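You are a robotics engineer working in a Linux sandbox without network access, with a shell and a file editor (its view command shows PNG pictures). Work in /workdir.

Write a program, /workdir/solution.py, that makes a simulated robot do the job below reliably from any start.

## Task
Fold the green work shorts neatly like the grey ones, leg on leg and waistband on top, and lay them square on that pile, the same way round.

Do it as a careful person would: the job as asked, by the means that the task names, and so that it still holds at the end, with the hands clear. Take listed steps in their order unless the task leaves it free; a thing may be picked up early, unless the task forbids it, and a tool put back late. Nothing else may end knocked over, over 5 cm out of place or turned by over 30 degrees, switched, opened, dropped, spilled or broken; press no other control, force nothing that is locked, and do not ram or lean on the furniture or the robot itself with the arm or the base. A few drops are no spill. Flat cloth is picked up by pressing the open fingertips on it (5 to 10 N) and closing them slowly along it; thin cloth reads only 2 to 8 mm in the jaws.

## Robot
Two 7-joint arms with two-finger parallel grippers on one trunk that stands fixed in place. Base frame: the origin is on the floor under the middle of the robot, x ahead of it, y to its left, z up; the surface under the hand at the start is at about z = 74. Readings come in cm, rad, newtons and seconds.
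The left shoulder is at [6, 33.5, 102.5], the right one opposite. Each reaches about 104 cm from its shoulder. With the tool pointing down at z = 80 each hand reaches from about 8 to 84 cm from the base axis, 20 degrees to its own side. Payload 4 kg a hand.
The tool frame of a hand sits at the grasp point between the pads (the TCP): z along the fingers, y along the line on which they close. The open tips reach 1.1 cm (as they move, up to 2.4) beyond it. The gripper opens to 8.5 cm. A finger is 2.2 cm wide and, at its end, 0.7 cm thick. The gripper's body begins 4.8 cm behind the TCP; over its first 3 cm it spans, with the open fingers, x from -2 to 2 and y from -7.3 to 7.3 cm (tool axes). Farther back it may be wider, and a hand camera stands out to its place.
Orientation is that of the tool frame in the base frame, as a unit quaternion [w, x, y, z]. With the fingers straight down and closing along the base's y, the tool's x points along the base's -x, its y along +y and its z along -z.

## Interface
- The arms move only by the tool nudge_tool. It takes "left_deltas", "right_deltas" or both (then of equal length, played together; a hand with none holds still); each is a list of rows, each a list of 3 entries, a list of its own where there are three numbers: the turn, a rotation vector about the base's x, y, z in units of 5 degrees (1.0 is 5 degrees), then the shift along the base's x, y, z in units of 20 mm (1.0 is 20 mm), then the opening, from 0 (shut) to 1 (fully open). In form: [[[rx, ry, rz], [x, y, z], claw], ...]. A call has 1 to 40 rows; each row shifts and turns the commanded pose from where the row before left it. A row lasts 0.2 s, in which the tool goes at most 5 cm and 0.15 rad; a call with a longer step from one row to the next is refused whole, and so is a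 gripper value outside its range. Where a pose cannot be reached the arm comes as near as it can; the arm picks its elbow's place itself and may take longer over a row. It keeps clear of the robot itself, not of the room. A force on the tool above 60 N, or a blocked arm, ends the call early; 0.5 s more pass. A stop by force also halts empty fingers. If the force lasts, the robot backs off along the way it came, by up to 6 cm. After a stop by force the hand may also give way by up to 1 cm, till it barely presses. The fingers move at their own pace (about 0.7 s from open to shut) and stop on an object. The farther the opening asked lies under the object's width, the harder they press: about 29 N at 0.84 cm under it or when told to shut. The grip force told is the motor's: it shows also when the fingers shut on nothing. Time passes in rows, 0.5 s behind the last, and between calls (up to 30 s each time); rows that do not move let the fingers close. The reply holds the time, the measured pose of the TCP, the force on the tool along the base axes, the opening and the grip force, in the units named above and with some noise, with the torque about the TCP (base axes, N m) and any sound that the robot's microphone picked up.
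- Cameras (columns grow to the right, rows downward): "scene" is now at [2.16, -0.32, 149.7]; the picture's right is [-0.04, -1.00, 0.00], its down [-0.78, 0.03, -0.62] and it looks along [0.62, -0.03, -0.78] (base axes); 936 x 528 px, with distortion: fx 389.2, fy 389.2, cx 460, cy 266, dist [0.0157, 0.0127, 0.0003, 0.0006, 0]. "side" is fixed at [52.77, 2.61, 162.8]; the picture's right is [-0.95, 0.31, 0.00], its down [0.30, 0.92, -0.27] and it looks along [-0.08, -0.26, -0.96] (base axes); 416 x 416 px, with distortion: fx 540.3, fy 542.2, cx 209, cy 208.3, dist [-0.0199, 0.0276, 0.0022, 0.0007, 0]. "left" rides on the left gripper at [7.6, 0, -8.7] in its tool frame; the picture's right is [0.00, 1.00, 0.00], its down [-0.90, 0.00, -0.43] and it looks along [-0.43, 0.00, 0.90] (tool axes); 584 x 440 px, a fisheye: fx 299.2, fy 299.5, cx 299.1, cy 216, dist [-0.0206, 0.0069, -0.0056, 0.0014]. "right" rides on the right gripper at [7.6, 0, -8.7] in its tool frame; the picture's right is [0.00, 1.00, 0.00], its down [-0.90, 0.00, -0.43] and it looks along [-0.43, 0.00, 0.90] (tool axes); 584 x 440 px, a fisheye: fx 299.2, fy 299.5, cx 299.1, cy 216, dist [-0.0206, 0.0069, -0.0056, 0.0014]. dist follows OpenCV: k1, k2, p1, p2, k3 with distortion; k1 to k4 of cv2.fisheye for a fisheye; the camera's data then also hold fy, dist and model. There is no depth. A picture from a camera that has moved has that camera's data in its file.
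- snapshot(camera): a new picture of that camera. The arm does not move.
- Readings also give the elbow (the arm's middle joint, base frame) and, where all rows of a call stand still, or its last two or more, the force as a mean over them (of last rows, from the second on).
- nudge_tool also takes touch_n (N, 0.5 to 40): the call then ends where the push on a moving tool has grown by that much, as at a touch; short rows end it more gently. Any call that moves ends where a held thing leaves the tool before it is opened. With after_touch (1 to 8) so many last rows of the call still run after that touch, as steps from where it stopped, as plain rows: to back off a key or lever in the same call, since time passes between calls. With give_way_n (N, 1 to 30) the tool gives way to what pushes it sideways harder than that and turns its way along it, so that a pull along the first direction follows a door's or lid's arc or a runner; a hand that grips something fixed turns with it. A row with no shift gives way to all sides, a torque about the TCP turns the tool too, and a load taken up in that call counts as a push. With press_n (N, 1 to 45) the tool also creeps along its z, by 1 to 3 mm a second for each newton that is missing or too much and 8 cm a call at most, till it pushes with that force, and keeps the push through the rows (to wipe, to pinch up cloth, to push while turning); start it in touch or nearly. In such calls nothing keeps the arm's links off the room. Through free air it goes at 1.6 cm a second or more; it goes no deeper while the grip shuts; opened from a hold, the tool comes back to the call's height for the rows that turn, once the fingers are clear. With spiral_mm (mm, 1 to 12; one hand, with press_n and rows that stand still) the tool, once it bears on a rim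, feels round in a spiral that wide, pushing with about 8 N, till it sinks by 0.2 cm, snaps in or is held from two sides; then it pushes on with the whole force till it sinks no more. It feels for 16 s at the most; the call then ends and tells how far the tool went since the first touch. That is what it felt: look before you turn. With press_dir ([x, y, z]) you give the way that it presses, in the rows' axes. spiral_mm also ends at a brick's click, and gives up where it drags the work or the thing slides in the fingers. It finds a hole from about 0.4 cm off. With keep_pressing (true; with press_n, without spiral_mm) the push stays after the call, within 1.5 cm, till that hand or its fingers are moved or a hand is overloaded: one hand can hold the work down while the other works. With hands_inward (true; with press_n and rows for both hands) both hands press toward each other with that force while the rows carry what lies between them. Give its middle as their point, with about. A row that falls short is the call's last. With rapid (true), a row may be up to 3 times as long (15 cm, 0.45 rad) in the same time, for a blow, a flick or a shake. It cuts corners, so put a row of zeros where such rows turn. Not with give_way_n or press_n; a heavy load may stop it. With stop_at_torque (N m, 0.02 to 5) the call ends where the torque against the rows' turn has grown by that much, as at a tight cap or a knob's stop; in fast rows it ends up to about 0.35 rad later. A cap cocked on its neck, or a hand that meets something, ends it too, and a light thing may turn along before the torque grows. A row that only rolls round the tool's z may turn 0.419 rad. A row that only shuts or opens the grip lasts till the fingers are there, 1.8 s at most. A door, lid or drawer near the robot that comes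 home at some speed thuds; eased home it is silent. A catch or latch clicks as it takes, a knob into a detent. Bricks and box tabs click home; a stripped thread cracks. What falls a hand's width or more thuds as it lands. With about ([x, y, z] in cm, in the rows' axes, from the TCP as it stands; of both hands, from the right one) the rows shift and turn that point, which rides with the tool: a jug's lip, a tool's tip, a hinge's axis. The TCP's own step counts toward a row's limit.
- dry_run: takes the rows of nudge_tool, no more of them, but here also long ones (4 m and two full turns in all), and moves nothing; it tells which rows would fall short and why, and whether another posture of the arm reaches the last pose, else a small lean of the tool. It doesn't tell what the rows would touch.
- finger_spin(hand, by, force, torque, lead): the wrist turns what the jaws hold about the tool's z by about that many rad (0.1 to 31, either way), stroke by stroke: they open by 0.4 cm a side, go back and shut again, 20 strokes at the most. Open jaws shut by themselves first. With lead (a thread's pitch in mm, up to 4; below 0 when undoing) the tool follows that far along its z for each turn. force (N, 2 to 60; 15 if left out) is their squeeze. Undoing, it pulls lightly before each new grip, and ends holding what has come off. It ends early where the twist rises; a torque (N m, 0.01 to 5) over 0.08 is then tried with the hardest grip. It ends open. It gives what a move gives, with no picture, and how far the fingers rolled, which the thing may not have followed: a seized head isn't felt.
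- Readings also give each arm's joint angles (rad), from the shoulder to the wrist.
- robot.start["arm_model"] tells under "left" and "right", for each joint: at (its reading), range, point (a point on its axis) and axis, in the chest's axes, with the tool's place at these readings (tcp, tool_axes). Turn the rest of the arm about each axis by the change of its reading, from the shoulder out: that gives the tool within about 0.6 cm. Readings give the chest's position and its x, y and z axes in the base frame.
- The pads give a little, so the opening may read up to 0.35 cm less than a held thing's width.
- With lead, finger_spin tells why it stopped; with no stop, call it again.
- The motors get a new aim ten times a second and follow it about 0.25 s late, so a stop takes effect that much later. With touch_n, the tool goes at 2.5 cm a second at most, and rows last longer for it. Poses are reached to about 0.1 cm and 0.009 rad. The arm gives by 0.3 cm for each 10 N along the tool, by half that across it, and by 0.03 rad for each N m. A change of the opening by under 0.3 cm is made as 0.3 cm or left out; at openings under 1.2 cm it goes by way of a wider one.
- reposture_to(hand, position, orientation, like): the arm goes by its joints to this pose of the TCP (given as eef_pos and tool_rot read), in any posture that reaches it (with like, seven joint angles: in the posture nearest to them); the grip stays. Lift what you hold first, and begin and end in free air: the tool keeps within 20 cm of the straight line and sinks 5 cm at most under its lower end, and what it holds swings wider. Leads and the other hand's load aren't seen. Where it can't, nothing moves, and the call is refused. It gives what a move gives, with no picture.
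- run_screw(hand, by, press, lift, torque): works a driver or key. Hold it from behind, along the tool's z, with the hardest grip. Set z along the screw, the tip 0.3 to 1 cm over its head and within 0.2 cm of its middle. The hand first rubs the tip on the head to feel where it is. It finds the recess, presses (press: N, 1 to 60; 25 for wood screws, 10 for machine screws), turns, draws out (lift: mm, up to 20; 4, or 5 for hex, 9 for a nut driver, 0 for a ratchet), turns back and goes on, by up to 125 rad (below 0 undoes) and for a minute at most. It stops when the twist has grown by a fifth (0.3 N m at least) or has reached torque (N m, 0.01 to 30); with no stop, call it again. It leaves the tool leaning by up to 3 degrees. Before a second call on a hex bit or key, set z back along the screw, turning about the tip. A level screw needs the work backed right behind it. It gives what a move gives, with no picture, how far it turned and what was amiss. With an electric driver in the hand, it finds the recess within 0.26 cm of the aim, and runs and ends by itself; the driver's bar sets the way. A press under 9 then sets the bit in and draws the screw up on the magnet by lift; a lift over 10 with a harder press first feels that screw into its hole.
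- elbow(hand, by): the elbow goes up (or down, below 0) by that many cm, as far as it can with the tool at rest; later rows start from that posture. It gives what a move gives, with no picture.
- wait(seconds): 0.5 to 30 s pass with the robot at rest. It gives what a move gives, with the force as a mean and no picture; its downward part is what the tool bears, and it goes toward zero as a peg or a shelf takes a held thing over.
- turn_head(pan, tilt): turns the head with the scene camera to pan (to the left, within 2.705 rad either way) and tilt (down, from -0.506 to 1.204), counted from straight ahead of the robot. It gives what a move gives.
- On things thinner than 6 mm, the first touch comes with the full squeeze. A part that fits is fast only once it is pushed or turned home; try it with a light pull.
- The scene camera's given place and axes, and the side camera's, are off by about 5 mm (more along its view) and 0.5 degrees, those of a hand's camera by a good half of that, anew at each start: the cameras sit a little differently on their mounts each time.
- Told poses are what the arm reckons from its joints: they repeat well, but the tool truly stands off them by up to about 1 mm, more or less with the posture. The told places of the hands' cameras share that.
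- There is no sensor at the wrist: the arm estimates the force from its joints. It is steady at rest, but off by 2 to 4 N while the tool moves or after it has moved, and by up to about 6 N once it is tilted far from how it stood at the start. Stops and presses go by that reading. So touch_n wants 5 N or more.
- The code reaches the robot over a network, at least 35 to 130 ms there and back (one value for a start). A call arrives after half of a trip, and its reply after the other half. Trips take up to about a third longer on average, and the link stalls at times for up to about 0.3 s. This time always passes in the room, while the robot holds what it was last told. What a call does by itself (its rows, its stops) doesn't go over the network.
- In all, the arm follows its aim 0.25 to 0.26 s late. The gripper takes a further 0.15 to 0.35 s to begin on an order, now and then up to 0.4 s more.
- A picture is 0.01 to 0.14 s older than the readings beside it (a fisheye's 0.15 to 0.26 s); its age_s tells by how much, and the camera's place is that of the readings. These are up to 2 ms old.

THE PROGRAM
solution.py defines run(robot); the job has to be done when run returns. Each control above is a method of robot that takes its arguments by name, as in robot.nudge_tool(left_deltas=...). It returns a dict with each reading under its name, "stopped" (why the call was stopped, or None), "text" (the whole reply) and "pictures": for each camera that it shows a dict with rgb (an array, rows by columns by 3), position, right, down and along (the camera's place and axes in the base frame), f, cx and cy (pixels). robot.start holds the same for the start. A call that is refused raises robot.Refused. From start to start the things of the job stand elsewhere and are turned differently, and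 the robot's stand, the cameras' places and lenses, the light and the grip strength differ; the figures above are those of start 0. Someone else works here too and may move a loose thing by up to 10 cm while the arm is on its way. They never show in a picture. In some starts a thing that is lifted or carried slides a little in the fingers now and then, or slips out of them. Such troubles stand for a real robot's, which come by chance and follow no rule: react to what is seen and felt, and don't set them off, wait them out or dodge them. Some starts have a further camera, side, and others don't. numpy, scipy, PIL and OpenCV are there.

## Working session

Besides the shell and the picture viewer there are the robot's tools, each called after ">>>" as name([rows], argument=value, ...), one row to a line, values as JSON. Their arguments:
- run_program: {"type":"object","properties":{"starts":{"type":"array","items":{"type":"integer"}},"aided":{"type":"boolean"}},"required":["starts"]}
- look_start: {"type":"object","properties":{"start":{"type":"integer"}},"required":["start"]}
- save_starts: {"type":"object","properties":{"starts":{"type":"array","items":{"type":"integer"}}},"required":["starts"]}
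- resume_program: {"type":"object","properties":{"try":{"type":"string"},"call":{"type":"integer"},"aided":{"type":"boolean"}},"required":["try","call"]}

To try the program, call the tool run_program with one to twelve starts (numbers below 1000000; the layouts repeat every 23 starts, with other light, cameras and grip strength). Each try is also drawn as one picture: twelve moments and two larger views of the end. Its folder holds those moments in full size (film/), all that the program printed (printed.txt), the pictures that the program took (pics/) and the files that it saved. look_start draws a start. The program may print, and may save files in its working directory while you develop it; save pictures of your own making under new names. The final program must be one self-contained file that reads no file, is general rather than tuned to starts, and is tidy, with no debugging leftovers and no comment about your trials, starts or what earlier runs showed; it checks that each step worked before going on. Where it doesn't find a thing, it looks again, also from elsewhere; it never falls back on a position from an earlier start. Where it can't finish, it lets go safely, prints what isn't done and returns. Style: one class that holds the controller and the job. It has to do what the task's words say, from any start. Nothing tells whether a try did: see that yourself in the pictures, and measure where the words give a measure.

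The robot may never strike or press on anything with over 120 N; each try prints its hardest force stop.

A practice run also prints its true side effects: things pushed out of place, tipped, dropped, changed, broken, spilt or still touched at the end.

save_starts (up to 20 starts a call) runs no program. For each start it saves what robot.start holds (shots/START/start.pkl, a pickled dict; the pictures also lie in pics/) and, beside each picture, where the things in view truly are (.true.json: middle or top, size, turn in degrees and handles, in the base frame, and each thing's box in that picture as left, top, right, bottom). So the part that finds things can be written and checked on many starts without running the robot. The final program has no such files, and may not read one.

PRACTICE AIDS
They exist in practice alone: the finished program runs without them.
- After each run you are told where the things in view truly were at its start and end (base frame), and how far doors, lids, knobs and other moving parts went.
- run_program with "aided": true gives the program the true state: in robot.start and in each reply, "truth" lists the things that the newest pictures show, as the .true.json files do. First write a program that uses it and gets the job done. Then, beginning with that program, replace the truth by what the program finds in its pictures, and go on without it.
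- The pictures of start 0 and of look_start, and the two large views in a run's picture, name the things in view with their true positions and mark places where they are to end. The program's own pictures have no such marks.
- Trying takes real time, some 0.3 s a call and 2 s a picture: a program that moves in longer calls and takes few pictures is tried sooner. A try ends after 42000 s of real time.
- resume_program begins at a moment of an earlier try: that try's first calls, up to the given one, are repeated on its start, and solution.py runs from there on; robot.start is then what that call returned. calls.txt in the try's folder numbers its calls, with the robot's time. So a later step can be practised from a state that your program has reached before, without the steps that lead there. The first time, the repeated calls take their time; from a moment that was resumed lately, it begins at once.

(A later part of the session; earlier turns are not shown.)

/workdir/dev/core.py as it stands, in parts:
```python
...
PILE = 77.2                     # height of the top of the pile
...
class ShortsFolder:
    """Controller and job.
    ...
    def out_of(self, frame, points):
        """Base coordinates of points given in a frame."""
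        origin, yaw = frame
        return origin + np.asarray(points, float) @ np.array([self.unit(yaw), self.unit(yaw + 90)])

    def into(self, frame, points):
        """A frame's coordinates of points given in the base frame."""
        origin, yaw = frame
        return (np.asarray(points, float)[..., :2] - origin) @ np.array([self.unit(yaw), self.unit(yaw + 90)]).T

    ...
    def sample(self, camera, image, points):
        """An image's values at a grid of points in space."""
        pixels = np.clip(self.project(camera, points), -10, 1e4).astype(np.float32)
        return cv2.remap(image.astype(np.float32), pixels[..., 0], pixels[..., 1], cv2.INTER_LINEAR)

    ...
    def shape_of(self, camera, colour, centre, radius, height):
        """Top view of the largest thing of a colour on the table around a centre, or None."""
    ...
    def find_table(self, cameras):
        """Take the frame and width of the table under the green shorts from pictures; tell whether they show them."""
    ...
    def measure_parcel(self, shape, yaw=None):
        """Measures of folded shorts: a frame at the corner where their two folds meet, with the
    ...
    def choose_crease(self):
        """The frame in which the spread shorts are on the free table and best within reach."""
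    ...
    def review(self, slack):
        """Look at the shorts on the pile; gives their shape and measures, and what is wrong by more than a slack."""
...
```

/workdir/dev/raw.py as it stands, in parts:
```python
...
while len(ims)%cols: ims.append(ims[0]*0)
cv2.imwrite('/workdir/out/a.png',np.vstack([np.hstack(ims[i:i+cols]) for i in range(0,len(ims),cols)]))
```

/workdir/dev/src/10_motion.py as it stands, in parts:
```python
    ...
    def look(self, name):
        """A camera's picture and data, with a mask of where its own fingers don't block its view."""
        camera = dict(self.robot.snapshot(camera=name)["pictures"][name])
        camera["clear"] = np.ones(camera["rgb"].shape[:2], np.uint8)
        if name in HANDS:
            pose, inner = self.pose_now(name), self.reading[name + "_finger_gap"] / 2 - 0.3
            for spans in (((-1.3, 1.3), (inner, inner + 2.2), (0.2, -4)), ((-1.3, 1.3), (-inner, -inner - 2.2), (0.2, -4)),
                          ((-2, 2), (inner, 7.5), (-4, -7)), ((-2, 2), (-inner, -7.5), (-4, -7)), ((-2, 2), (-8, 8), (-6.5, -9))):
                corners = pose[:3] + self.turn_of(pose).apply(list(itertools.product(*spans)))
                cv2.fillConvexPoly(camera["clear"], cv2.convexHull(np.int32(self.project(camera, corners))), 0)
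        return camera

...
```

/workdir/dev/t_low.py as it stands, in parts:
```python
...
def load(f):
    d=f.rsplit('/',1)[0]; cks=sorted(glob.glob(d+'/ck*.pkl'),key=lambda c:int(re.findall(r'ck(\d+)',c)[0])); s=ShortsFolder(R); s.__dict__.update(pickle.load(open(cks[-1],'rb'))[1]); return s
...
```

>>> run_program(starts=[300,301,302,303,304,305,306,307,308,309,310,311])

```text
start 300: the program ran to its end; ended at 213 s after 101 calls; force stops 0; side effects: none; picture: runs/089_start300/film.png
truly, at the start (base frame, cm): green shorts middle [58.1, -19.5, 77.3], its own corners (two of the hem, then the upper outer ends) [[53.4, -18.3, 74.1], [53.3, -30.0, 74.1], [64.1, -32.0, 74.4], [67.5, -17.2, 74.3]], the middle of its top edge [59.8, -27.3, 74.1], 19% lying open; notched end middle [45.6, 30.6, 82.5], turned -91.0 degrees; sample box middle [64.1, 30.7, 82.6], turned -91.0 degrees; folded grey shorts middle [50.2, -59.4, 76.4], turned -90.0 degrees; plain end middle [45.7, 35.4, 82.5], turned -91.0 degrees; folded grey shorts middle [48.3, -60.9, 74.8], turned -92.0 degrees
truly, at the end (base frame, cm): green shorts middle [49.0, -58.3, 78.2], its own corners (two of the hem, then the upper outer ends) [[57.3, -76.0, 78.0], [54.2, -74.9, 77.9], [63.2, -62.6, 79.5], [63.0, -63.7, 78.4]], the middle of its top edge [63.5, -45.6, 78.0], 30% lying open; notched end middle [45.6, 30.6, 82.5], turned -91.0 degrees; plain end middle [45.7, 35.4, 82.5], turned -91.0 degrees; folded grey shorts middle [50.2, -59.4, 76.4], turned -90.0 degrees; folded grey shorts middle [48.3, -60.9, 74.8], turned -92.0 degrees; sample box middle [64.1, 30.7, 82.6], turned -91.0 degrees; plywood back middle [47.6, 53.5, 81.1], turned -91.0 degrees

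start 301: the program ran to its end; ended at 704 s after 358 calls; force stops 0; side effects: none; picture: runs/089_start301/film.png
truly, at the start (base frame, cm): green shorts middle [47.0, -20.7, 77.3], its own corners (two of the hem, then the upper outer ends) [[43.1, -17.7, 74.1], [38.5, -28.5, 74.1], [47.6, -34.5, 74.4], [56.5, -22.3, 74.3]], the middle of its top edge [45.5, -28.5, 74.1], 19% lying open; notched end middle [40.7, 21.5, 82.5], turned -93.0 degrees; folded grey shorts middle [41.9, -68.7, 76.4], turned -92.0 degrees; plain end middle [40.9, 26.3, 82.5], turned -93.0 degrees; folded grey shorts middle [40.0, -70.1, 74.8], turned -95.0 degrees; sample box middle [59.2, 20.8, 82.6], turned -93.0 degrees
truly, at the end (base frame, cm): green shorts middle [40.5, -66.7, 78.2], its own corners (two of the hem, then the upper outer ends) [[49.2, -82.5, 78.5], [45.5, -83.8, 78.3], [53.2, -71.7, 78.4], [54.0, -69.6, 77.3]], the middle of its top edge [54.9, -55.3, 77.6], 31% lying open; notched end middle [40.7, 21.5, 82.5], turned -93.0 degrees; plain end middle [40.9, 26.3, 82.5], turned -93.0 degrees; folded grey shorts middle [41.9, -68.7, 76.4], turned -92.0 degrees; folded grey shorts middle [40.0, -70.1, 74.8], turned -95.0 degrees; sample box middle [59.2, 20.8, 82.6], turned -93.0 degrees
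The lower leg doesn't lie flat.
The lower leg doesn't lie flat.
The lower leg doesn't lie flat.
The lower leg doesn't lie flat.
The legs don't lie evenly on each other.
The lower leg doesn't lie flat.
The lower leg doesn't lie flat.
The lower leg doesn't lie flat.
The lower leg doesn't lie flat.

start 302: the program ran to its end; ended at 202 s after 98 calls; force stops 0; side effects: none; picture: runs/089_start302/film.png
truly, at the start (base frame, cm): green shorts middle [58.3, -1.3, 77.3], its own corners (two of the hem, then the upper outer ends) [[53.4, -0.6, 74.1], [54.8, -12.3, 74.1], [65.8, -12.9, 74.4], [67.3, 2.1, 74.3]], the middle of its top edge [60.9, -8.8, 74.1], 19% lying open; notched end middle [47.0, 42.2, 82.5], turned -87.0 degrees; plain end middle [46.7, 47.0, 82.5], turned -87.0 degrees; sample box middle [65.4, 43.7, 82.6], turned -87.0 degrees
truly, at the end (base frame, cm): green shorts middle [57.4, -45.3, 78.2], its own corners (two of the hem, then the upper outer ends) [[67.7, -60.0, 78.8], [65.1, -62.3, 78.4], [71.9, -49.6, 79.0], [71.1, -49.0, 77.4]], the middle of its top edge [70.4, -31.6, 78.1], 30% lying open; notched end middle [47.0, 42.2, 82.5], turned -87.0 degrees; plain end middle [46.7, 47.0, 82.5], turned -87.0 degrees; folded grey shorts middle [58.1, -47.3, 76.4], turned -86.0 degrees; folded grey shorts middle [56.3, -48.8, 74.8], turned -88.0 degrees; sample box middle [65.4, 43.7, 82.6], turned -87.0 degrees; plywood back middle [47.2, 65.2, 81.1], turned -87.0 degrees

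start 303: the program ran to its end; ended at 225 s after 100 calls; force stops 0; side effects: none; picture: runs/089_start303/film.png
truly, at the start (base frame, cm): green shorts middle [50.8, 9.0, 77.3], its own corners (two of the hem, then the upper outer ends) [[45.9, 8.5, 74.1], [50.0, -2.6, 74.1], [60.8, -0.6, 74.4], [58.8, 14.4, 74.3]], the middle of its top edge [55.1, 2.3, 74.1], 19% lying open; sample box middle [53.1, 54.1, 82.6], turned -81.0 degrees; notched end middle [34.9, 50.7, 82.5], turned -81.0 degrees; folded grey shorts middle [55.6, -37.0, 76.4], turned -79.0 degrees; plain end middle [34.2, 55.5, 82.5], turned -81.0 degrees; folded grey shorts middle [54.0, -38.8, 74.8], turned -82.0 degrees
truly, at the end (base frame, cm): green shorts middle [54.1, -36.4, 78.2], its own corners (two of the hem, then the upper outer ends) [[65.3, -51.3, 78.2], [60.6, -49.4, 77.3], [69.2, -38.2, 79.7], [68.6, -38.4, 77.8]], the middle of its top edge [65.1, -20.6, 78.1], 30% lying open; notched end middle [34.9, 50.7, 82.5], turned -81.0 degrees; folded grey shorts middle [55.6, -37.0, 76.4], turned -79.0 degrees; folded grey shorts middle [54.0, -38.8, 74.8], turned -82.0 degrees; sample box middle [53.1, 54.1, 82.6], turned -81.0 degrees

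start 304: the program ran to its end; ended at 232 s after 108 calls; force stops 0; side effects: none; picture: runs/089_start304/film.png
truly, at the start (base frame, cm): green shorts middle [62.2, 38.5, 77.3], its own corners (two of the hem, then the upper outer ends) [[57.3, 37.9, 74.1], [61.6, 26.9, 74.1], [72.4, 29.1, 74.4], [70.1, 44.1, 74.3]], the middle of its top edge [66.7, 31.9, 74.1], 18% lying open; notched end middle [35.9, 70.8, 82.5], turned -57.0 degrees; plain end middle [33.3, 74.8, 82.5], turned -57.0 degrees; sample box middle [51.3, 81.1, 82.6], turned -57.0 degrees
truly, at the end (base frame, cm): green shorts middle [87.7, -0.8, 78.4], its own corners (two of the hem, then the upper outer ends) [[105.6, -8.0, 78.7], [103.5, -8.8, 77.6], [101.9, 1.8, 79.3], [100.0, 3.1, 78.2]], the middle of its top edge [91.6, 17.1, 78.9], 29% lying open; notched end middle [35.9, 70.8, 82.5], turned -57.0 degrees; plain end middle [33.3, 74.8, 82.5], turned -57.0 degrees; folded grey shorts middle [89.6, -1.7, 76.4], turned -56.0 degrees; folded grey shorts middle [88.9, -3.9, 74.8], turned -59.0 degrees; sample box middle [51.3, 81.1, 82.6], turned -57.0 degrees; plywood back middle [24.8, 90.9, 81.1], turned -57.0 degrees

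start 305: the program ran to its end; ended at 1089 s after 524 calls; force stops 0; side effects: none; picture: runs/089_start305/film.png
truly, at the start (base frame, cm): green shorts middle [62.7, 0.9, 77.3], its own corners (two of the hem, then the upper outer ends) [[58.1, 2.4, 74.1], [57.4, -9.4, 74.1], [68.1, -11.9, 74.4], [72.2, 2.7, 74.3]], the middle of its top edge [64.1, -6.9, 74.1], 19% lying open; folded grey shorts middle [53.4, -44.6, 76.4], turned -100.0 degrees; folded grey shorts middle [51.2, -45.7, 74.8], turned -103.0 degrees
truly, at the end (base frame, cm): green shorts middle [52.0, -42.1, 78.3], its own corners (two of the hem, then the upper outer ends) [[54.1, -59.5, 78.8], [52.8, -57.1, 77.7], [66.5, -49.7, 79.0], [66.2, -50.3, 77.7]], the middle of its top edge [69.5, -34.2, 77.5], 30% lying open; notched end middle [65.2, 44.8, 82.5], turned -102.0 degrees; plain end middle [66.2, 49.5, 82.5], turned -102.0 degrees; folded grey shorts middle [53.3, -44.8, 76.4], turned -101.0 degrees; folded grey shorts middle [51.2, -45.7, 74.8], turned -103.0 degrees; sample box middle [83.4, 41.5, 82.6], turned -102.0 degrees
The legs don't lie evenly on each other.
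Setback: the cloth is not where it was.
The legs don't lie evenly on each other.
Setback: the right hand has no cloth.
Setback: the cloth is not where it was.
The legs don't lie evenly on each other.
The legs don't lie evenly on each other.

start 306: the program ran to its end; ended at 246 s after 117 calls; force stops 0; side effects: none; picture: runs/089_start306/film.png
truly, at the start (base frame, cm): green shorts middle [63.3, -1.3, 77.3], its own corners (two of the hem, then the upper outer ends) [[58.6, 0.1, 74.1], [58.0, -11.6, 74.1], [68.7, -14.1, 74.4], [72.8, 0.4, 74.3]], the middle of its top edge [64.6, -9.2, 74.1], 18% lying open; notched end middle [43.9, 42.3, 82.5], turned -80.0 degrees; plain end middle [43.1, 47.0, 82.5], turned -80.0 degrees; sample box middle [62.0, 45.8, 82.6], turned -80.0 degrees
truly, at the end (base frame, cm): green shorts middle [63.3, -45.0, 78.2], its own corners (two of the hem, then the upper outer ends) [[71.7, -60.8, 76.5], [74.0, -59.9, 78.1], [78.8, -46.1, 77.1], [78.9, -46.3, 79.4]], the middle of its top edge [75.4, -29.5, 79.5], 31% lying open; notched end middle [43.9, 42.3, 82.5], turned -80.0 degrees; plain end middle [43.1, 47.0, 82.5], turned -80.0 degrees; folded grey shorts middle [65.0, -45.4, 76.4], turned -79.0 degrees; folded grey shorts middle [63.4, -47.1, 74.8], turned -82.0 degrees; sample box middle [62.0, 45.8, 82.6], turned -80.0 degrees; plywood back middle [41.5, 65.1, 81.1], turned -80.0 degrees
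The lower leg doesn't lie flat.

start 307: the program ran to its end; ended at 1222 s after 625 calls; force stops 0; side effects: none; picture: runs/089_start307/film.png
truly, at the start (base frame, cm): green shorts middle [58.7, -36.0, 77.3], its own corners (two of the hem, then the upper outer ends) [[54.3, -33.8, 74.1], [51.7, -45.2, 74.1], [61.8, -49.5, 74.4], [68.3, -35.9, 74.3]], the middle of its top edge [58.6, -44.0, 74.1], 19% lying open; notched end middle [51.7, 8.8, 82.5], turned -99.0 degrees; plain end middle [52.5, 13.5, 82.5], turned -99.0 degrees; sample box middle [70.0, 6.2, 82.6], turned -99.0 degrees; plywood back middle [56.9, 31.2, 81.1], turned -99.0 degrees; folded grey shorts middle [43.5, -81.0, 76.4], turned -98.0 degrees
truly, at the end (base frame, cm): green shorts middle [51.7, -37.9, 76.9], its own corners (two of the hem, then the upper outer ends) [[45.4, -33.8, 74.1], [54.9, -44.0, 74.1], [57.5, -29.8, 77.3], [47.8, -33.5, 80.4]], the middle of its top edge [56.4, -34.4, 80.9], 20% lying open; notched end middle [51.7, 8.8, 82.5], turned -99.0 degrees; folded grey shorts middle [43.5, -81.1, 76.4], turned -98.0 degrees; folded grey shorts middle [41.4, -82.2, 74.8], turned -101.0 degrees; sample box middle [70.0, 6.2, 82.6], turned -99.0 degrees
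Setback: the left hand has no cloth.
The lower leg doesn't lie flat.
The folded shorts are off the pile's edges.
The lower leg doesn't lie flat.
The lower leg doesn't lie flat.
Not done: the green shorts don't lie neatly folded on the pile.

start 308: the program ran to its end; ended at 215 s after 98 calls; force stops 0; side effects: none; picture: runs/089_start308/film.png
truly, at the start (base frame, cm): green shorts middle [56.8, 3.2, 77.3], its own corners (two of the hem, then the upper outer ends) [[52.0, 2.5, 74.1], [56.5, -8.4, 74.1], [67.2, -6.0, 74.4], [64.7, 8.9, 74.3]], the middle of its top edge [61.4, -3.3, 74.1], 19% lying open; notched end middle [39.2, 41.8, 82.5], turned -77.0 degrees; sample box middle [57.2, 46.3, 82.6], turned -77.0 degrees; plain end middle [38.2, 46.5, 82.5], turned -77.0 degrees; folded grey shorts middle [65.3, -44.5, 76.4], turned -76.0 degrees; folded grey shorts middle [63.8, -46.4, 74.8], turned -79.0 degrees
truly, at the end (base frame, cm): green shorts middle [63.7, -43.5, 78.2], its own corners (two of the hem, then the upper outer ends) [[76.4, -56.2, 77.7], [73.8, -57.1, 77.3], [78.3, -44.4, 79.8], [78.4, -45.2, 77.8]], the middle of its top edge [74.0, -27.8, 77.6], 30% lying open; notched end middle [39.2, 41.8, 82.5], turned -77.0 degrees; plain end middle [38.2, 46.5, 82.5], turned -77.0 degrees; folded grey shorts middle [65.3, -44.5, 76.4], turned -76.0 degrees; folded grey shorts middle [63.8, -46.4, 74.8], turned -79.0 degrees; sample box middle [57.2, 46.3, 82.6], turned -77.0 degrees; plywood back middle [35.6, 64.5, 81.1], turned -77.0 degrees

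start 309: the program ran to its end; ended at 1112 s after 570 calls; force stops 0; side effects: none; picture: runs/089_start309/film.png
truly, at the start (base frame, cm): green shorts middle [55.3, -11.2, 77.3], its own corners (two of the hem, then the upper outer ends) [[50.5, -11.7, 74.1], [54.6, -22.7, 74.1], [65.4, -20.7, 74.4], [63.3, -5.7, 74.3]], the middle of its top edge [59.7, -17.8, 74.1], 18% lying open; notched end middle [43.8, 29.8, 82.5], turned -78.0 degrees; sample box middle [61.8, 34.1, 82.6], turned -78.0 degrees; plain end middle [42.8, 34.5, 82.5], turned -78.0 degrees; folded grey shorts middle [68.7, -56.9, 76.4], turned -77.0 degrees; folded grey shorts middle [67.1, -58.7, 74.8], turned -79.0 degrees
truly, at the end (base frame, cm): green shorts middle [68.0, -55.8, 78.3], its own corners (two of the hem, then the upper outer ends) [[77.9, -72.8, 76.0], [76.0, -70.8, 77.5], [82.3, -55.5, 78.2], [82.2, -57.4, 76.9]], the middle of its top edge [79.2, -41.9, 77.5], 30% lying open; notched end middle [43.8, 29.8, 82.5], turned -78.0 degrees; plain end middle [42.8, 34.5, 82.5], turned -78.0 degrees; folded grey shorts middle [68.1, -57.1, 76.4], turned -79.0 degrees; folded grey shorts middle [67.1, -58.7, 74.8], turned -79.0 degrees; sample box middle [61.8, 34.1, 82.6], turned -78.0 degrees; plywood back middle [40.5, 52.5, 81.1], turned -78.0 degrees
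Setback: the cloth is not where it was.
Setback: the cloth is not where it was.
Setback: the right hand has no cloth.
The lower leg doesn't lie flat.

start 310: the program ran to its end; ended at 207 s after 97 calls; force stops 0; side effects: none; picture: runs/089_start310/film.png
truly, at the start (base frame, cm): green shorts middle [44.3, -2.2, 77.3], its own corners (two of the hem, then the upper outer ends) [[39.4, -1.7, 74.1], [41.4, -13.4, 74.1], [52.4, -13.4, 74.4], [53.1, 1.7, 74.3]], the middle of its top edge [47.3, -9.5, 74.1], 19% lying open; sample box middle [52.6, 40.9, 82.6], turned -84.0 degrees; notched end middle [34.3, 38.5, 82.5], turned -84.0 degrees; folded grey shorts middle [50.1, -50.3, 76.4], turned -83.0 degrees; folded grey shorts middle [48.4, -52.0, 74.8], turned -85.0 degrees; plain end middle [33.8, 43.3, 82.5], turned -84.0 degrees
truly, at the end (base frame, cm): green shorts middle [48.7, -49.3, 78.2], its own corners (two of the hem, then the upper outer ends) [[60.0, -63.6, 78.5], [57.0, -65.2, 77.7], [62.8, -52.4, 80.2], [62.8, -53.4, 78.4]], the middle of its top edge [61.1, -35.2, 77.8], 30% lying open; notched end middle [34.3, 38.5, 82.5], turned -84.0 degrees; plain end middle [33.8, 43.3, 82.5], turned -84.0 degrees; folded grey shorts middle [50.1, -50.3, 76.4], turned -83.0 degrees; folded grey shorts middle [48.4, -52.0, 74.8], turned -85.0 degrees; sample box middle [52.6, 40.9, 82.6], turned -84.0 degrees; plywood back middle [33.3, 61.4, 81.1], turned -84.0 degrees

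start 311: the program ran to its end; ended at 218 s after 98 calls; force stops 0; side effects: none; picture: runs/089_start311/film.png
truly, at the start (base frame, cm): green shorts middle [57.8, 3.8, 77.3], its own corners (two of the hem, then the upper outer ends) [[52.9, 3.4, 74.1], [56.8, -7.7, 74.1], [67.7, -5.9, 74.4], [65.9, 9.1, 74.3]], the middle of its top edge [62.0, -2.9, 74.1], 18% lying open; notched end middle [45.1, 42.5, 82.5], turned -81.0 degrees; sample box middle [63.3, 45.7, 82.6], turned -81.0 degrees; plain end middle [44.3, 47.2, 82.5], turned -81.0 degrees
truly, at the end (base frame, cm): green shorts middle [64.0, -44.0, 78.2], its own corners (two of the hem, then the upper outer ends) [[75.1, -59.5, 77.1], [69.1, -58.0, 77.5], [78.7, -46.2, 79.6], [78.7, -46.3, 77.7]], the middle of its top edge [75.4, -28.5, 77.9], 30% lying open; notched end middle [45.1, 42.5, 82.5], turned -81.0 degrees; plain end middle [44.3, 47.2, 82.5], turned -81.0 degrees; folded grey shorts middle [65.3, -45.4, 76.4], turned -80.0 degrees; folded grey shorts middle [63.7, -47.2, 74.8], turned -82.0 degrees; sample box middle [63.3, 45.7, 82.6], turned -81.0 degrees; plywood back middle [43.0, 65.3, 81.1], turned -81.0 degrees
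```

```bash
cd /workdir; ls runs/089_start300 runs/089_start300/pics runs/089_start300/film | head -80; cat runs/089_start300/pics/$(ls runs/089_start300/pics | grep json | tail -1); cat dev/fin.py; ls -la --time-style=full-iso runs/089*/film.png
```

```text
runs/089_start300:
calls.txt
film
film.png
pics
printed.txt
solution.py

runs/089_start300/film:
00_0s.png
01_13s.png
02_30s.png
03_43s.png
04_55s.png
05_69s.png
06_93s.png
07_111s.png
08_136s.png
09_161s.png
10_187s.png
11_213s.png

runs/089_start300/pics:
000_left.json
000_left.png
000_right.json
000_right.png
000_scene.json
000_scene.png
000_side.json
000_side.png
004_scene.json
004_scene.png
006_right.json
006_right.png
010_scene.json
010_scene.png
012_left.json
012_left.png
015_left.json
015_left.png
024_scene.json
024_scene.png
028_scene.json
028_scene.png
030_right.json
030_right.png
042_scene.json
042_scene.png
047_scene.json
047_scene.png
049_right.json
049_right.png
052_right.json
052_right.png
063_scene.json
063_scene.png
072_left.json
072_left.png
073_right.json
073_right.png
087_left.json
087_left.png
088_right.json
088_right.png
094_right.json
094_right.png
097_right.json
097_right.png
109_scene.json
109_scene.png
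116_right.json
116_right.png
123_right.json
123_right.png
{"position": [52.66, -56.34, 115.82], "right": [-0.013, -0.9984, 0.0547], "down": [-0.9366, 0.0313, 0.349], "along": [-0.3502, -0.0467, -0.9356], "f": 299.2, "cx": 299.1, "cy": 216.0, "fy": 299.5, "dist": [-0.0206, 0.0069, -0.0056, 0.0014], "model": "fisheye", "age_s": 0.234}"""fin.py runglobs : final parcels in the pile's frame"""
import sys; sys.path.insert(0,'/workdir/dev')
from t_low import *
ims=[]
for f in sorted(g for a in sys.argv[1:] for g in (glob.glob(f'runs/{a}') if a.endswith('pkl') else glob.glob(f'runs/{a}/p*_right_check_pile.pkl'))):
    s=load(f); d=f.rsplit('/',1)[0]
    n=int(re.search(r'(\d+) snap p'+re.findall(r'/p(\d+)_',f)[0],open(d+'/log.txt').read())[1])
    k=max(c for c in (int(re.findall(r'ck(\d+)',c)[0]) for c in glob.glob(d+'/ck*.pkl')) if c<n); s.__dict__.update(pickle.load(open(f'{d}/ck{k}.pkl','rb'))[1])
    c=cam(s,f); res=.125; A,S=np.meshgrid(np.arange(33,-7,-res),np.arange(5,-35,-res),indexing='ij'); P=s.out_of(s.pile['frame'],np.dstack([A,S]))
    im=s.sample(c,c['rgb'],np.dstack([P,np.full_like(A,PILE+1)]))[:,:,::-1]; im=np.clip(im*(120/np.median(im[100:220,100:220,1])),0,255).astype(np.uint8).copy()
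    px=lambda a,b:(int((5-b)/res),int((33-a)/res)); cv2.rectangle(im,px(0,0),px(s.pile['length'],-s.pile['width']),(255,255,0),1)
    for k,q in enumerate((c['truth'] or {}).get('own_corners',[])): cv2.circle(im,px(*s.into(s.pile['frame'],q)),3,(0,0,255) if k<2 else (255,0,0),1)
    cv2.putText(im,f[5:20].replace('start',''),(3,12),0,.45,(0,0,255),1); ims.append(im); print(f[5:20],{k:v for k,v in (c['truth'] or {}).items() if k in('size','top_z','turn','turn_deg')},'pile %.1f %.1f'%(s.pile['length'],s.pile['width']))
cols=min(5,len(ims)) if len(ims)<6 or len(ims)>8 else 4
while len(ims)%cols: ims.append(ims[0]*0)
cv2.imwrite('out/a.png',np.vstack([np.hstack(ims[i:i+cols]) for i in range(0,len(ims),cols)]))
-rw-r--r-- 1 agent agent 1326756 1970-01-01 00:00:00.000000000 +0000 runs/089_start300/film.png
-rw-r--r-- 1 agent agent 1280603 1970-01-01 00:00:00.000000000 +0000 runs/089_start301/film.png
-rw-r--r-- 1 agent agent 1339451 1970-01-01 00:00:00.000000000 +0000 runs/089_start302/film.png
-rw-r--r-- 1 agent agent 1318842 1970-01-01 00:00:00.000000000 +0000 runs/089_start303/film.png
-rw-r--r-- 1 agent agent 1371113 1970-01-01 00:00:00.000000000 +0000 runs/089_start304/film.png
-rw-r--r-- 1 agent agent 1379976 1970-01-01 00:00:00.000000000 +0000 runs/089_start305/film.png
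-rw-r--r-- 1 agent agent 1359898 1970-01-01 00:00:00.000000000 +0000 runs/089_start306/film.png
-rw-r--r-- 1 agent agent 1340840 1970-01-01 00:00:00.000000000 +0000 runs/089_start307/film.png
-rw-r--r-- 1 agent agent 1306900 1970-01-01 00:00:00.000000000 +0000 runs/089_start308/film.png
-rw-r--r-- 1 agent agent 1395907 1970-01-01 00:00:00.000000000 +0000 runs/089_start309/film.png
-rw-r--r-- 1 agent agent 1321805 1970-01-01 00:00:00.000000000 +0000 runs/089_start310/film.png
-rw-r--r-- 1 agent agent 1379730 1970-01-01 00:00:00.000000000 +0000 runs/089_start311/film.png
```

```bash
cd /workdir; cat > dev/off.py <<'E'
import sys,json,glob,re,pickle,numpy as np,cv2
sys.path.insert(0,'/workdir/dev')
from core import *
class R0:
    start=pickle.load(open('/workdir/shots/0/start.pkl','rb'))
def cam(f):
    c=json.load(open(f[:-4]+'.json')); c['rgb']=cv2.imread(f)[:,:,::-1].copy(); c['clear']=np.ones(c['rgb'].shape[:2],np.uint8); return c
def pics(d,name=''): return sorted(glob.glob(f'{d}/pics/*{name}.png'),key=lambda f:int(f.split('/')[-1].split('_')[0]))
def setup(d):
    s=ShortsFolder(R0); S=pics(d,'scene'); assert s.find_table([cam(S[0]),cam(S[1])]) or s.find_table([cam(f) for f in S[:3]])
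    mid=s.out_of(s.table,[23,25-s.table_width]); s.pile=s.measure_parcel(s.shape_of(cam(pics(d,'right')[1]),'grey',mid,34,PILE))
    s.crease=s.choose_crease(); a,b=s.into(s.table,s.crease[0]); s.work=(s.out_of(s.table,[min(a,14),b]),s.table[1]); return s
E
cat > dev/fin2.py <<'E'
from off import *
ims=[]
for d in sorted(g for a in sys.argv[1:] for g in glob.glob(f'/workdir/runs/{a}')):
    s=setup(d); c=cam(pics(d,'right')[-1]); pile=s.pile['frame']
    s.inspect=lambda hand,colour,point,height,heading=None,radius=34: s.shape_of(c,colour,point,radius,height)
    s.note=lambda *v: print(d[14:],*[np.round(x,1).tolist() if not isinstance(x,str) else x for x in v],'pile %.1f %.1f'%(s.pile['length'],s.pile['width']),end=' ')
    try: print(s.review(0)[1])
    except Exception as e: print(d,e)
    res=.1; A,S=np.meshgrid(np.arange(33,-7,-res),np.arange(5,-37,-res),indexing='ij'); P=s.out_of(pile,np.dstack([A,S]))
    im=s.sample(c,c['rgb'],np.dstack([P,np.full_like(A,PILE+1)]))[:,:,::-1]; im=np.clip(im*(120/max(20,np.median(im[120:260,120:260,1]))),0,255).astype(np.uint8).copy()
    px=lambda a,b:(int((5-b)/res),int((33-a)/res)); cv2.rectangle(im,px(-.3,.3),px(27.5,-31.4),(255,255,0),1); cv2.putText(im,d[14:],(3,12),0,.45,(0,0,255),1); ims.append(im)
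while len(ims)%4: ims.append(ims[0]*0)
cv2.imwrite('/workdir/out/a.png',np.vstack([np.hstack(ims[i:i+4]) for i in range(0,len(ims),4)]))
E
python dev/fin2.py '089*'
```

```text
089_start300 final [-0.4, -0.8] 0.8 25.8 31.0 0.0 edges [[-0.2, -1.1], [-1.0, -0.5]] out 0.2 707.2 pile 26.2 29.2 []
089_start301 final [-0.5, -0.6] 1.3 26.1 29.8 2.1 edges [[-0.5, 0.5], [-1.3, -0.2]] out 0.4 701.1 pile 26.3 29.3 []
089_start302 final [0.3, -0.4] 0.4 26.0 30.2 -1.0 edges [[0.3, 0.2], [-0.5, 0.2]] out 0.8 716.9 pile 26.6 29.5 []
089_start303 final [-0.1, -1.0] 0.2 25.4 29.6 -1.8 edges [[-0.3, -0.2], [-0.7, -0.9]] out 0.4 685.7 pile 26.3 29.3 []
089_start304 final [-0.2, -1.3] 3.1 25.0 29.0 -0.9 edges [[0.1, 0.9], [-1.0, 0.2]] out 0.5 668.5 pile 26.2 29.1 []
089_start305 final [-0.4, -0.0] -0.8 28.4 31.0 0.3 edges [[-0.8, 0.4], [0.2, 0.1]] out 0.4 764.2 pile 27.5 30.6 []
089_start306 final [-0.8, -1.7] 1.6 26.9 29.9 -0.6 edges [[-0.6, -0.5], [-0.3, -1.0]] out 0.5 714.6 pile 26.6 29.6 []
/workdir/runs/089_start307 'NoneType' object is not subscriptable
089_start308 final [-0.4, -1.0] 1.0 25.9 29.2 -0.7 edges [[-0.2, 0.8], [-1.3, -0.6]] out 0.5 699.3 pile 26.7 29.6 []
089_start309 final [1.1, -0.8] 0.4 26.1 31.2 -3.0 edges [[0.6, -1.2], [-0.1, -0.4]] out 0.9 709.2 pile 26.7 29.6 []
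089_start310 final [0.1, -0.9] -0.8 25.6 29.2 -0.1 edges [[-0.3, -0.1], [-1.1, -0.6]] out 0.5 692.1 pile 26.4 29.3 []
089_start311 final [0.1, -0.0] -0.7 26.1 30.5 -1.6 edges [[-0.4, 0.1], [-1.1, -0.2]] out 0.4 727.8 pile 26.7 29.7 []
```

View /workdir/out/a.png

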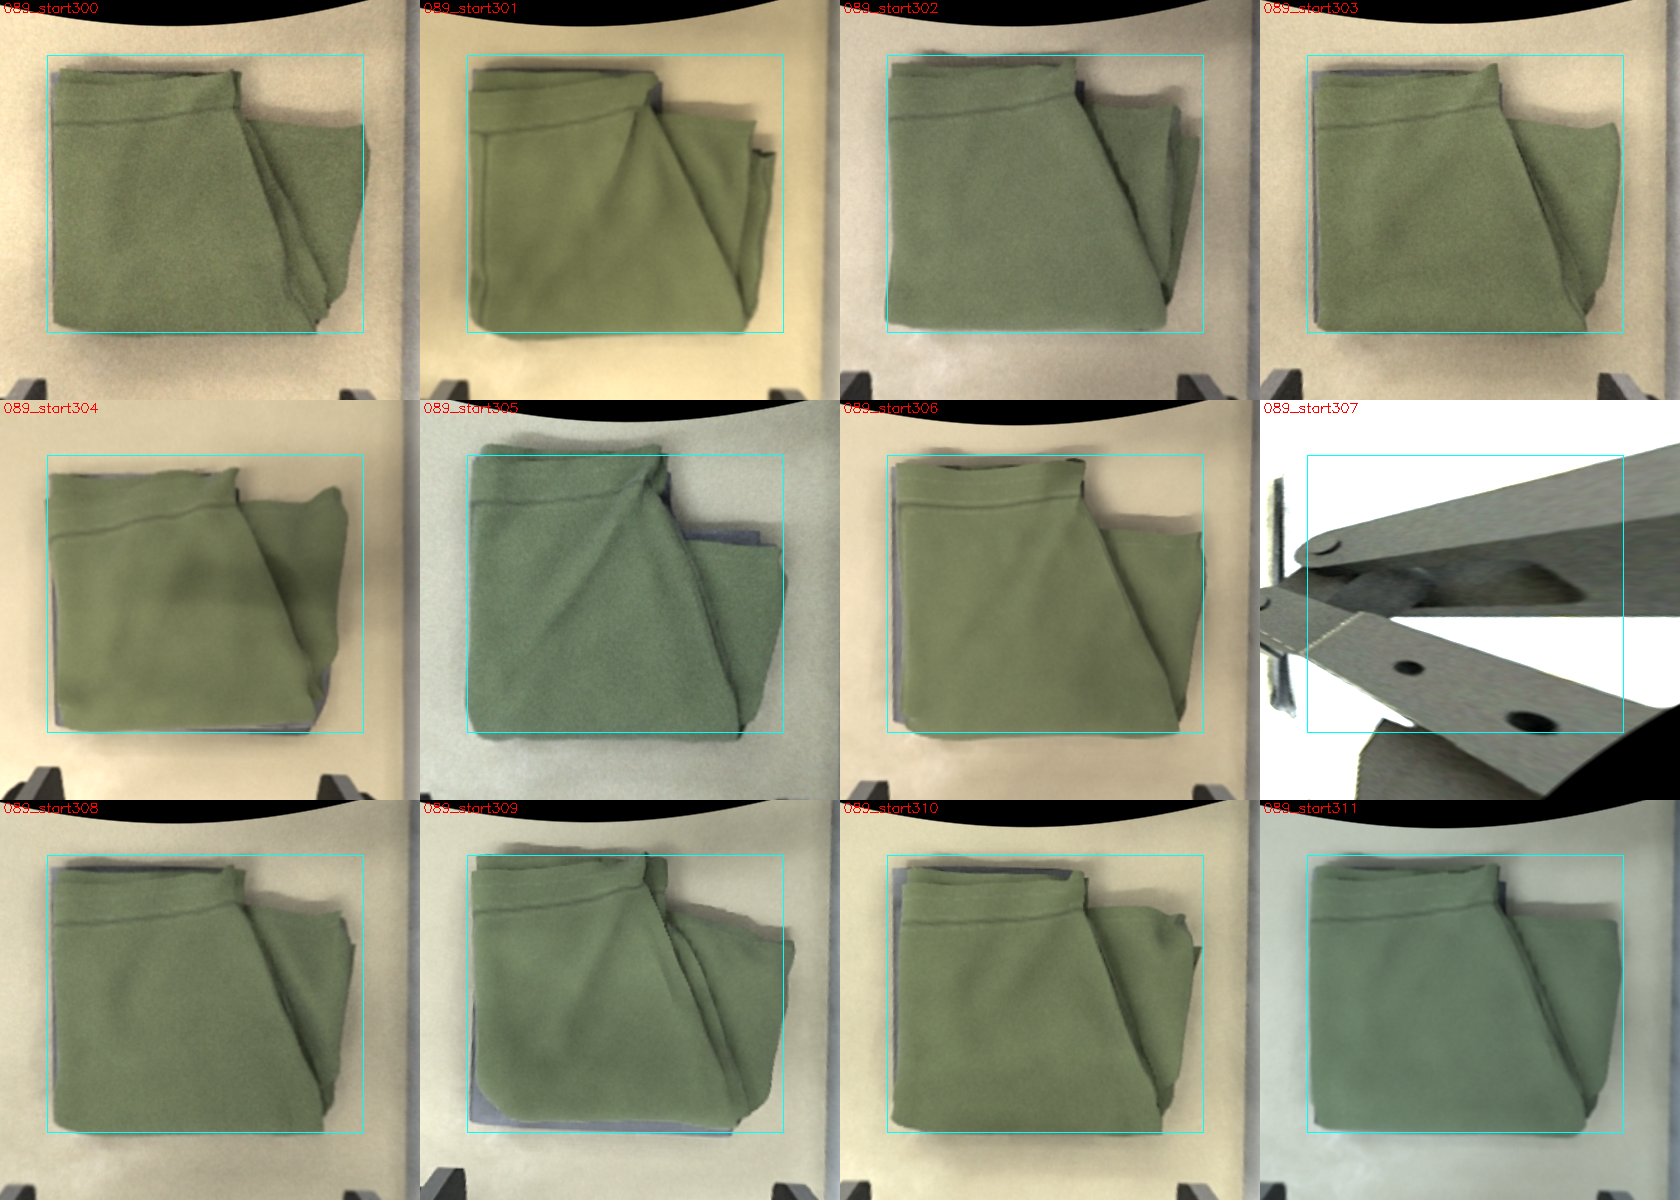

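```bash
cd /workdir; cat > dev/sh2.py <<'E'
from off import *
d='/workdir/runs/'+sys.argv[1]; a,b=int(sys.argv[2]),int(sys.argv[3])
T=[float(l.split()[1]) for l in open(d+'/calls.txt') if 'snapshot' in l]; F=[f for f in pics(d) if '/000_' not in f]
print(len(T),len(F)); ims=[]
for i,(t,f) in enumerate(zip(T,F)):
    if not a<=i<b: continue
    im=np.uint8(255*(cv2.imread(f)/255.)**0.8)
    if im.shape[1]>900: im=im[20:420,200:730]
    im=cv2.resize(im,(240,181),interpolation=cv2.INTER_AREA); cv2.putText(im,f'{i} {f.split("/")[-1][:-4]} {t:.0f}',(3,12),0,0.45,(0,0,255),1); ims.append(im)
while len(ims)%8: ims.append(ims[0]*0)
cv2.imwrite('/workdir/out/'+(sys.argv[4] if len(sys.argv)>4 else 'a')+'.png',np.vstack([np.hstack(ims[i:i+8]) for i in range(0,len(ims),8)]))
E
python dev/sh2.py 089_start309 0 64 a; python dev/sh2.py 089_start309 64 136 b
```

```text
124 124
124 124
```

View /workdir/out/a.png

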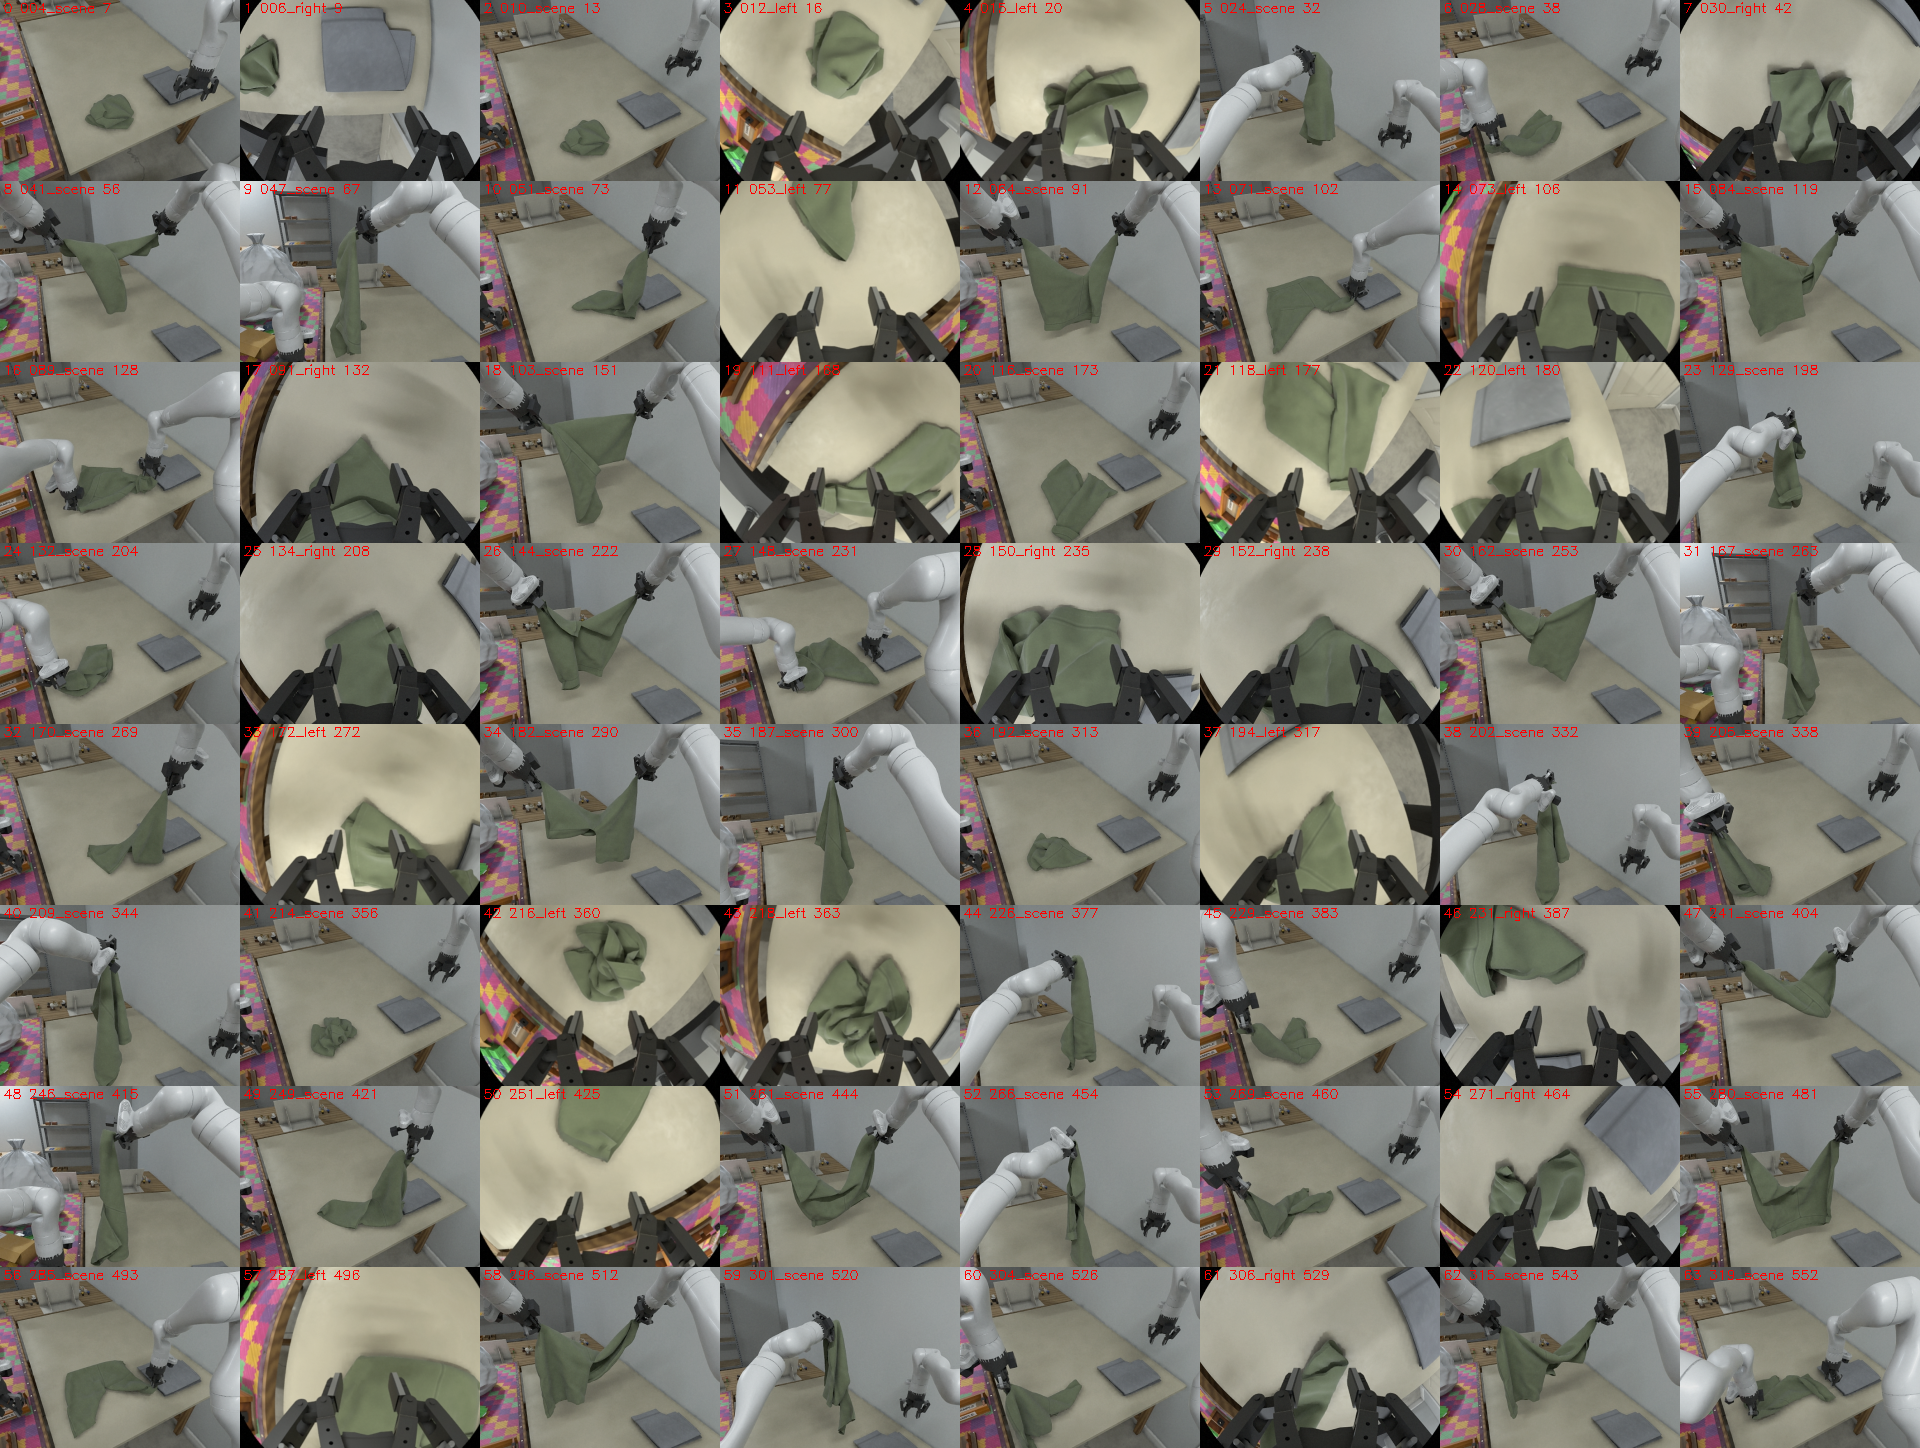

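```bash
cd /workdir; cmp solution.py dev/final_v1.py && echo same; python dev/sh2.py 089_start307 0 64 c; python dev/sh2.py 089_start307 64 140 d
```

```text
same
133 133
133 133
```

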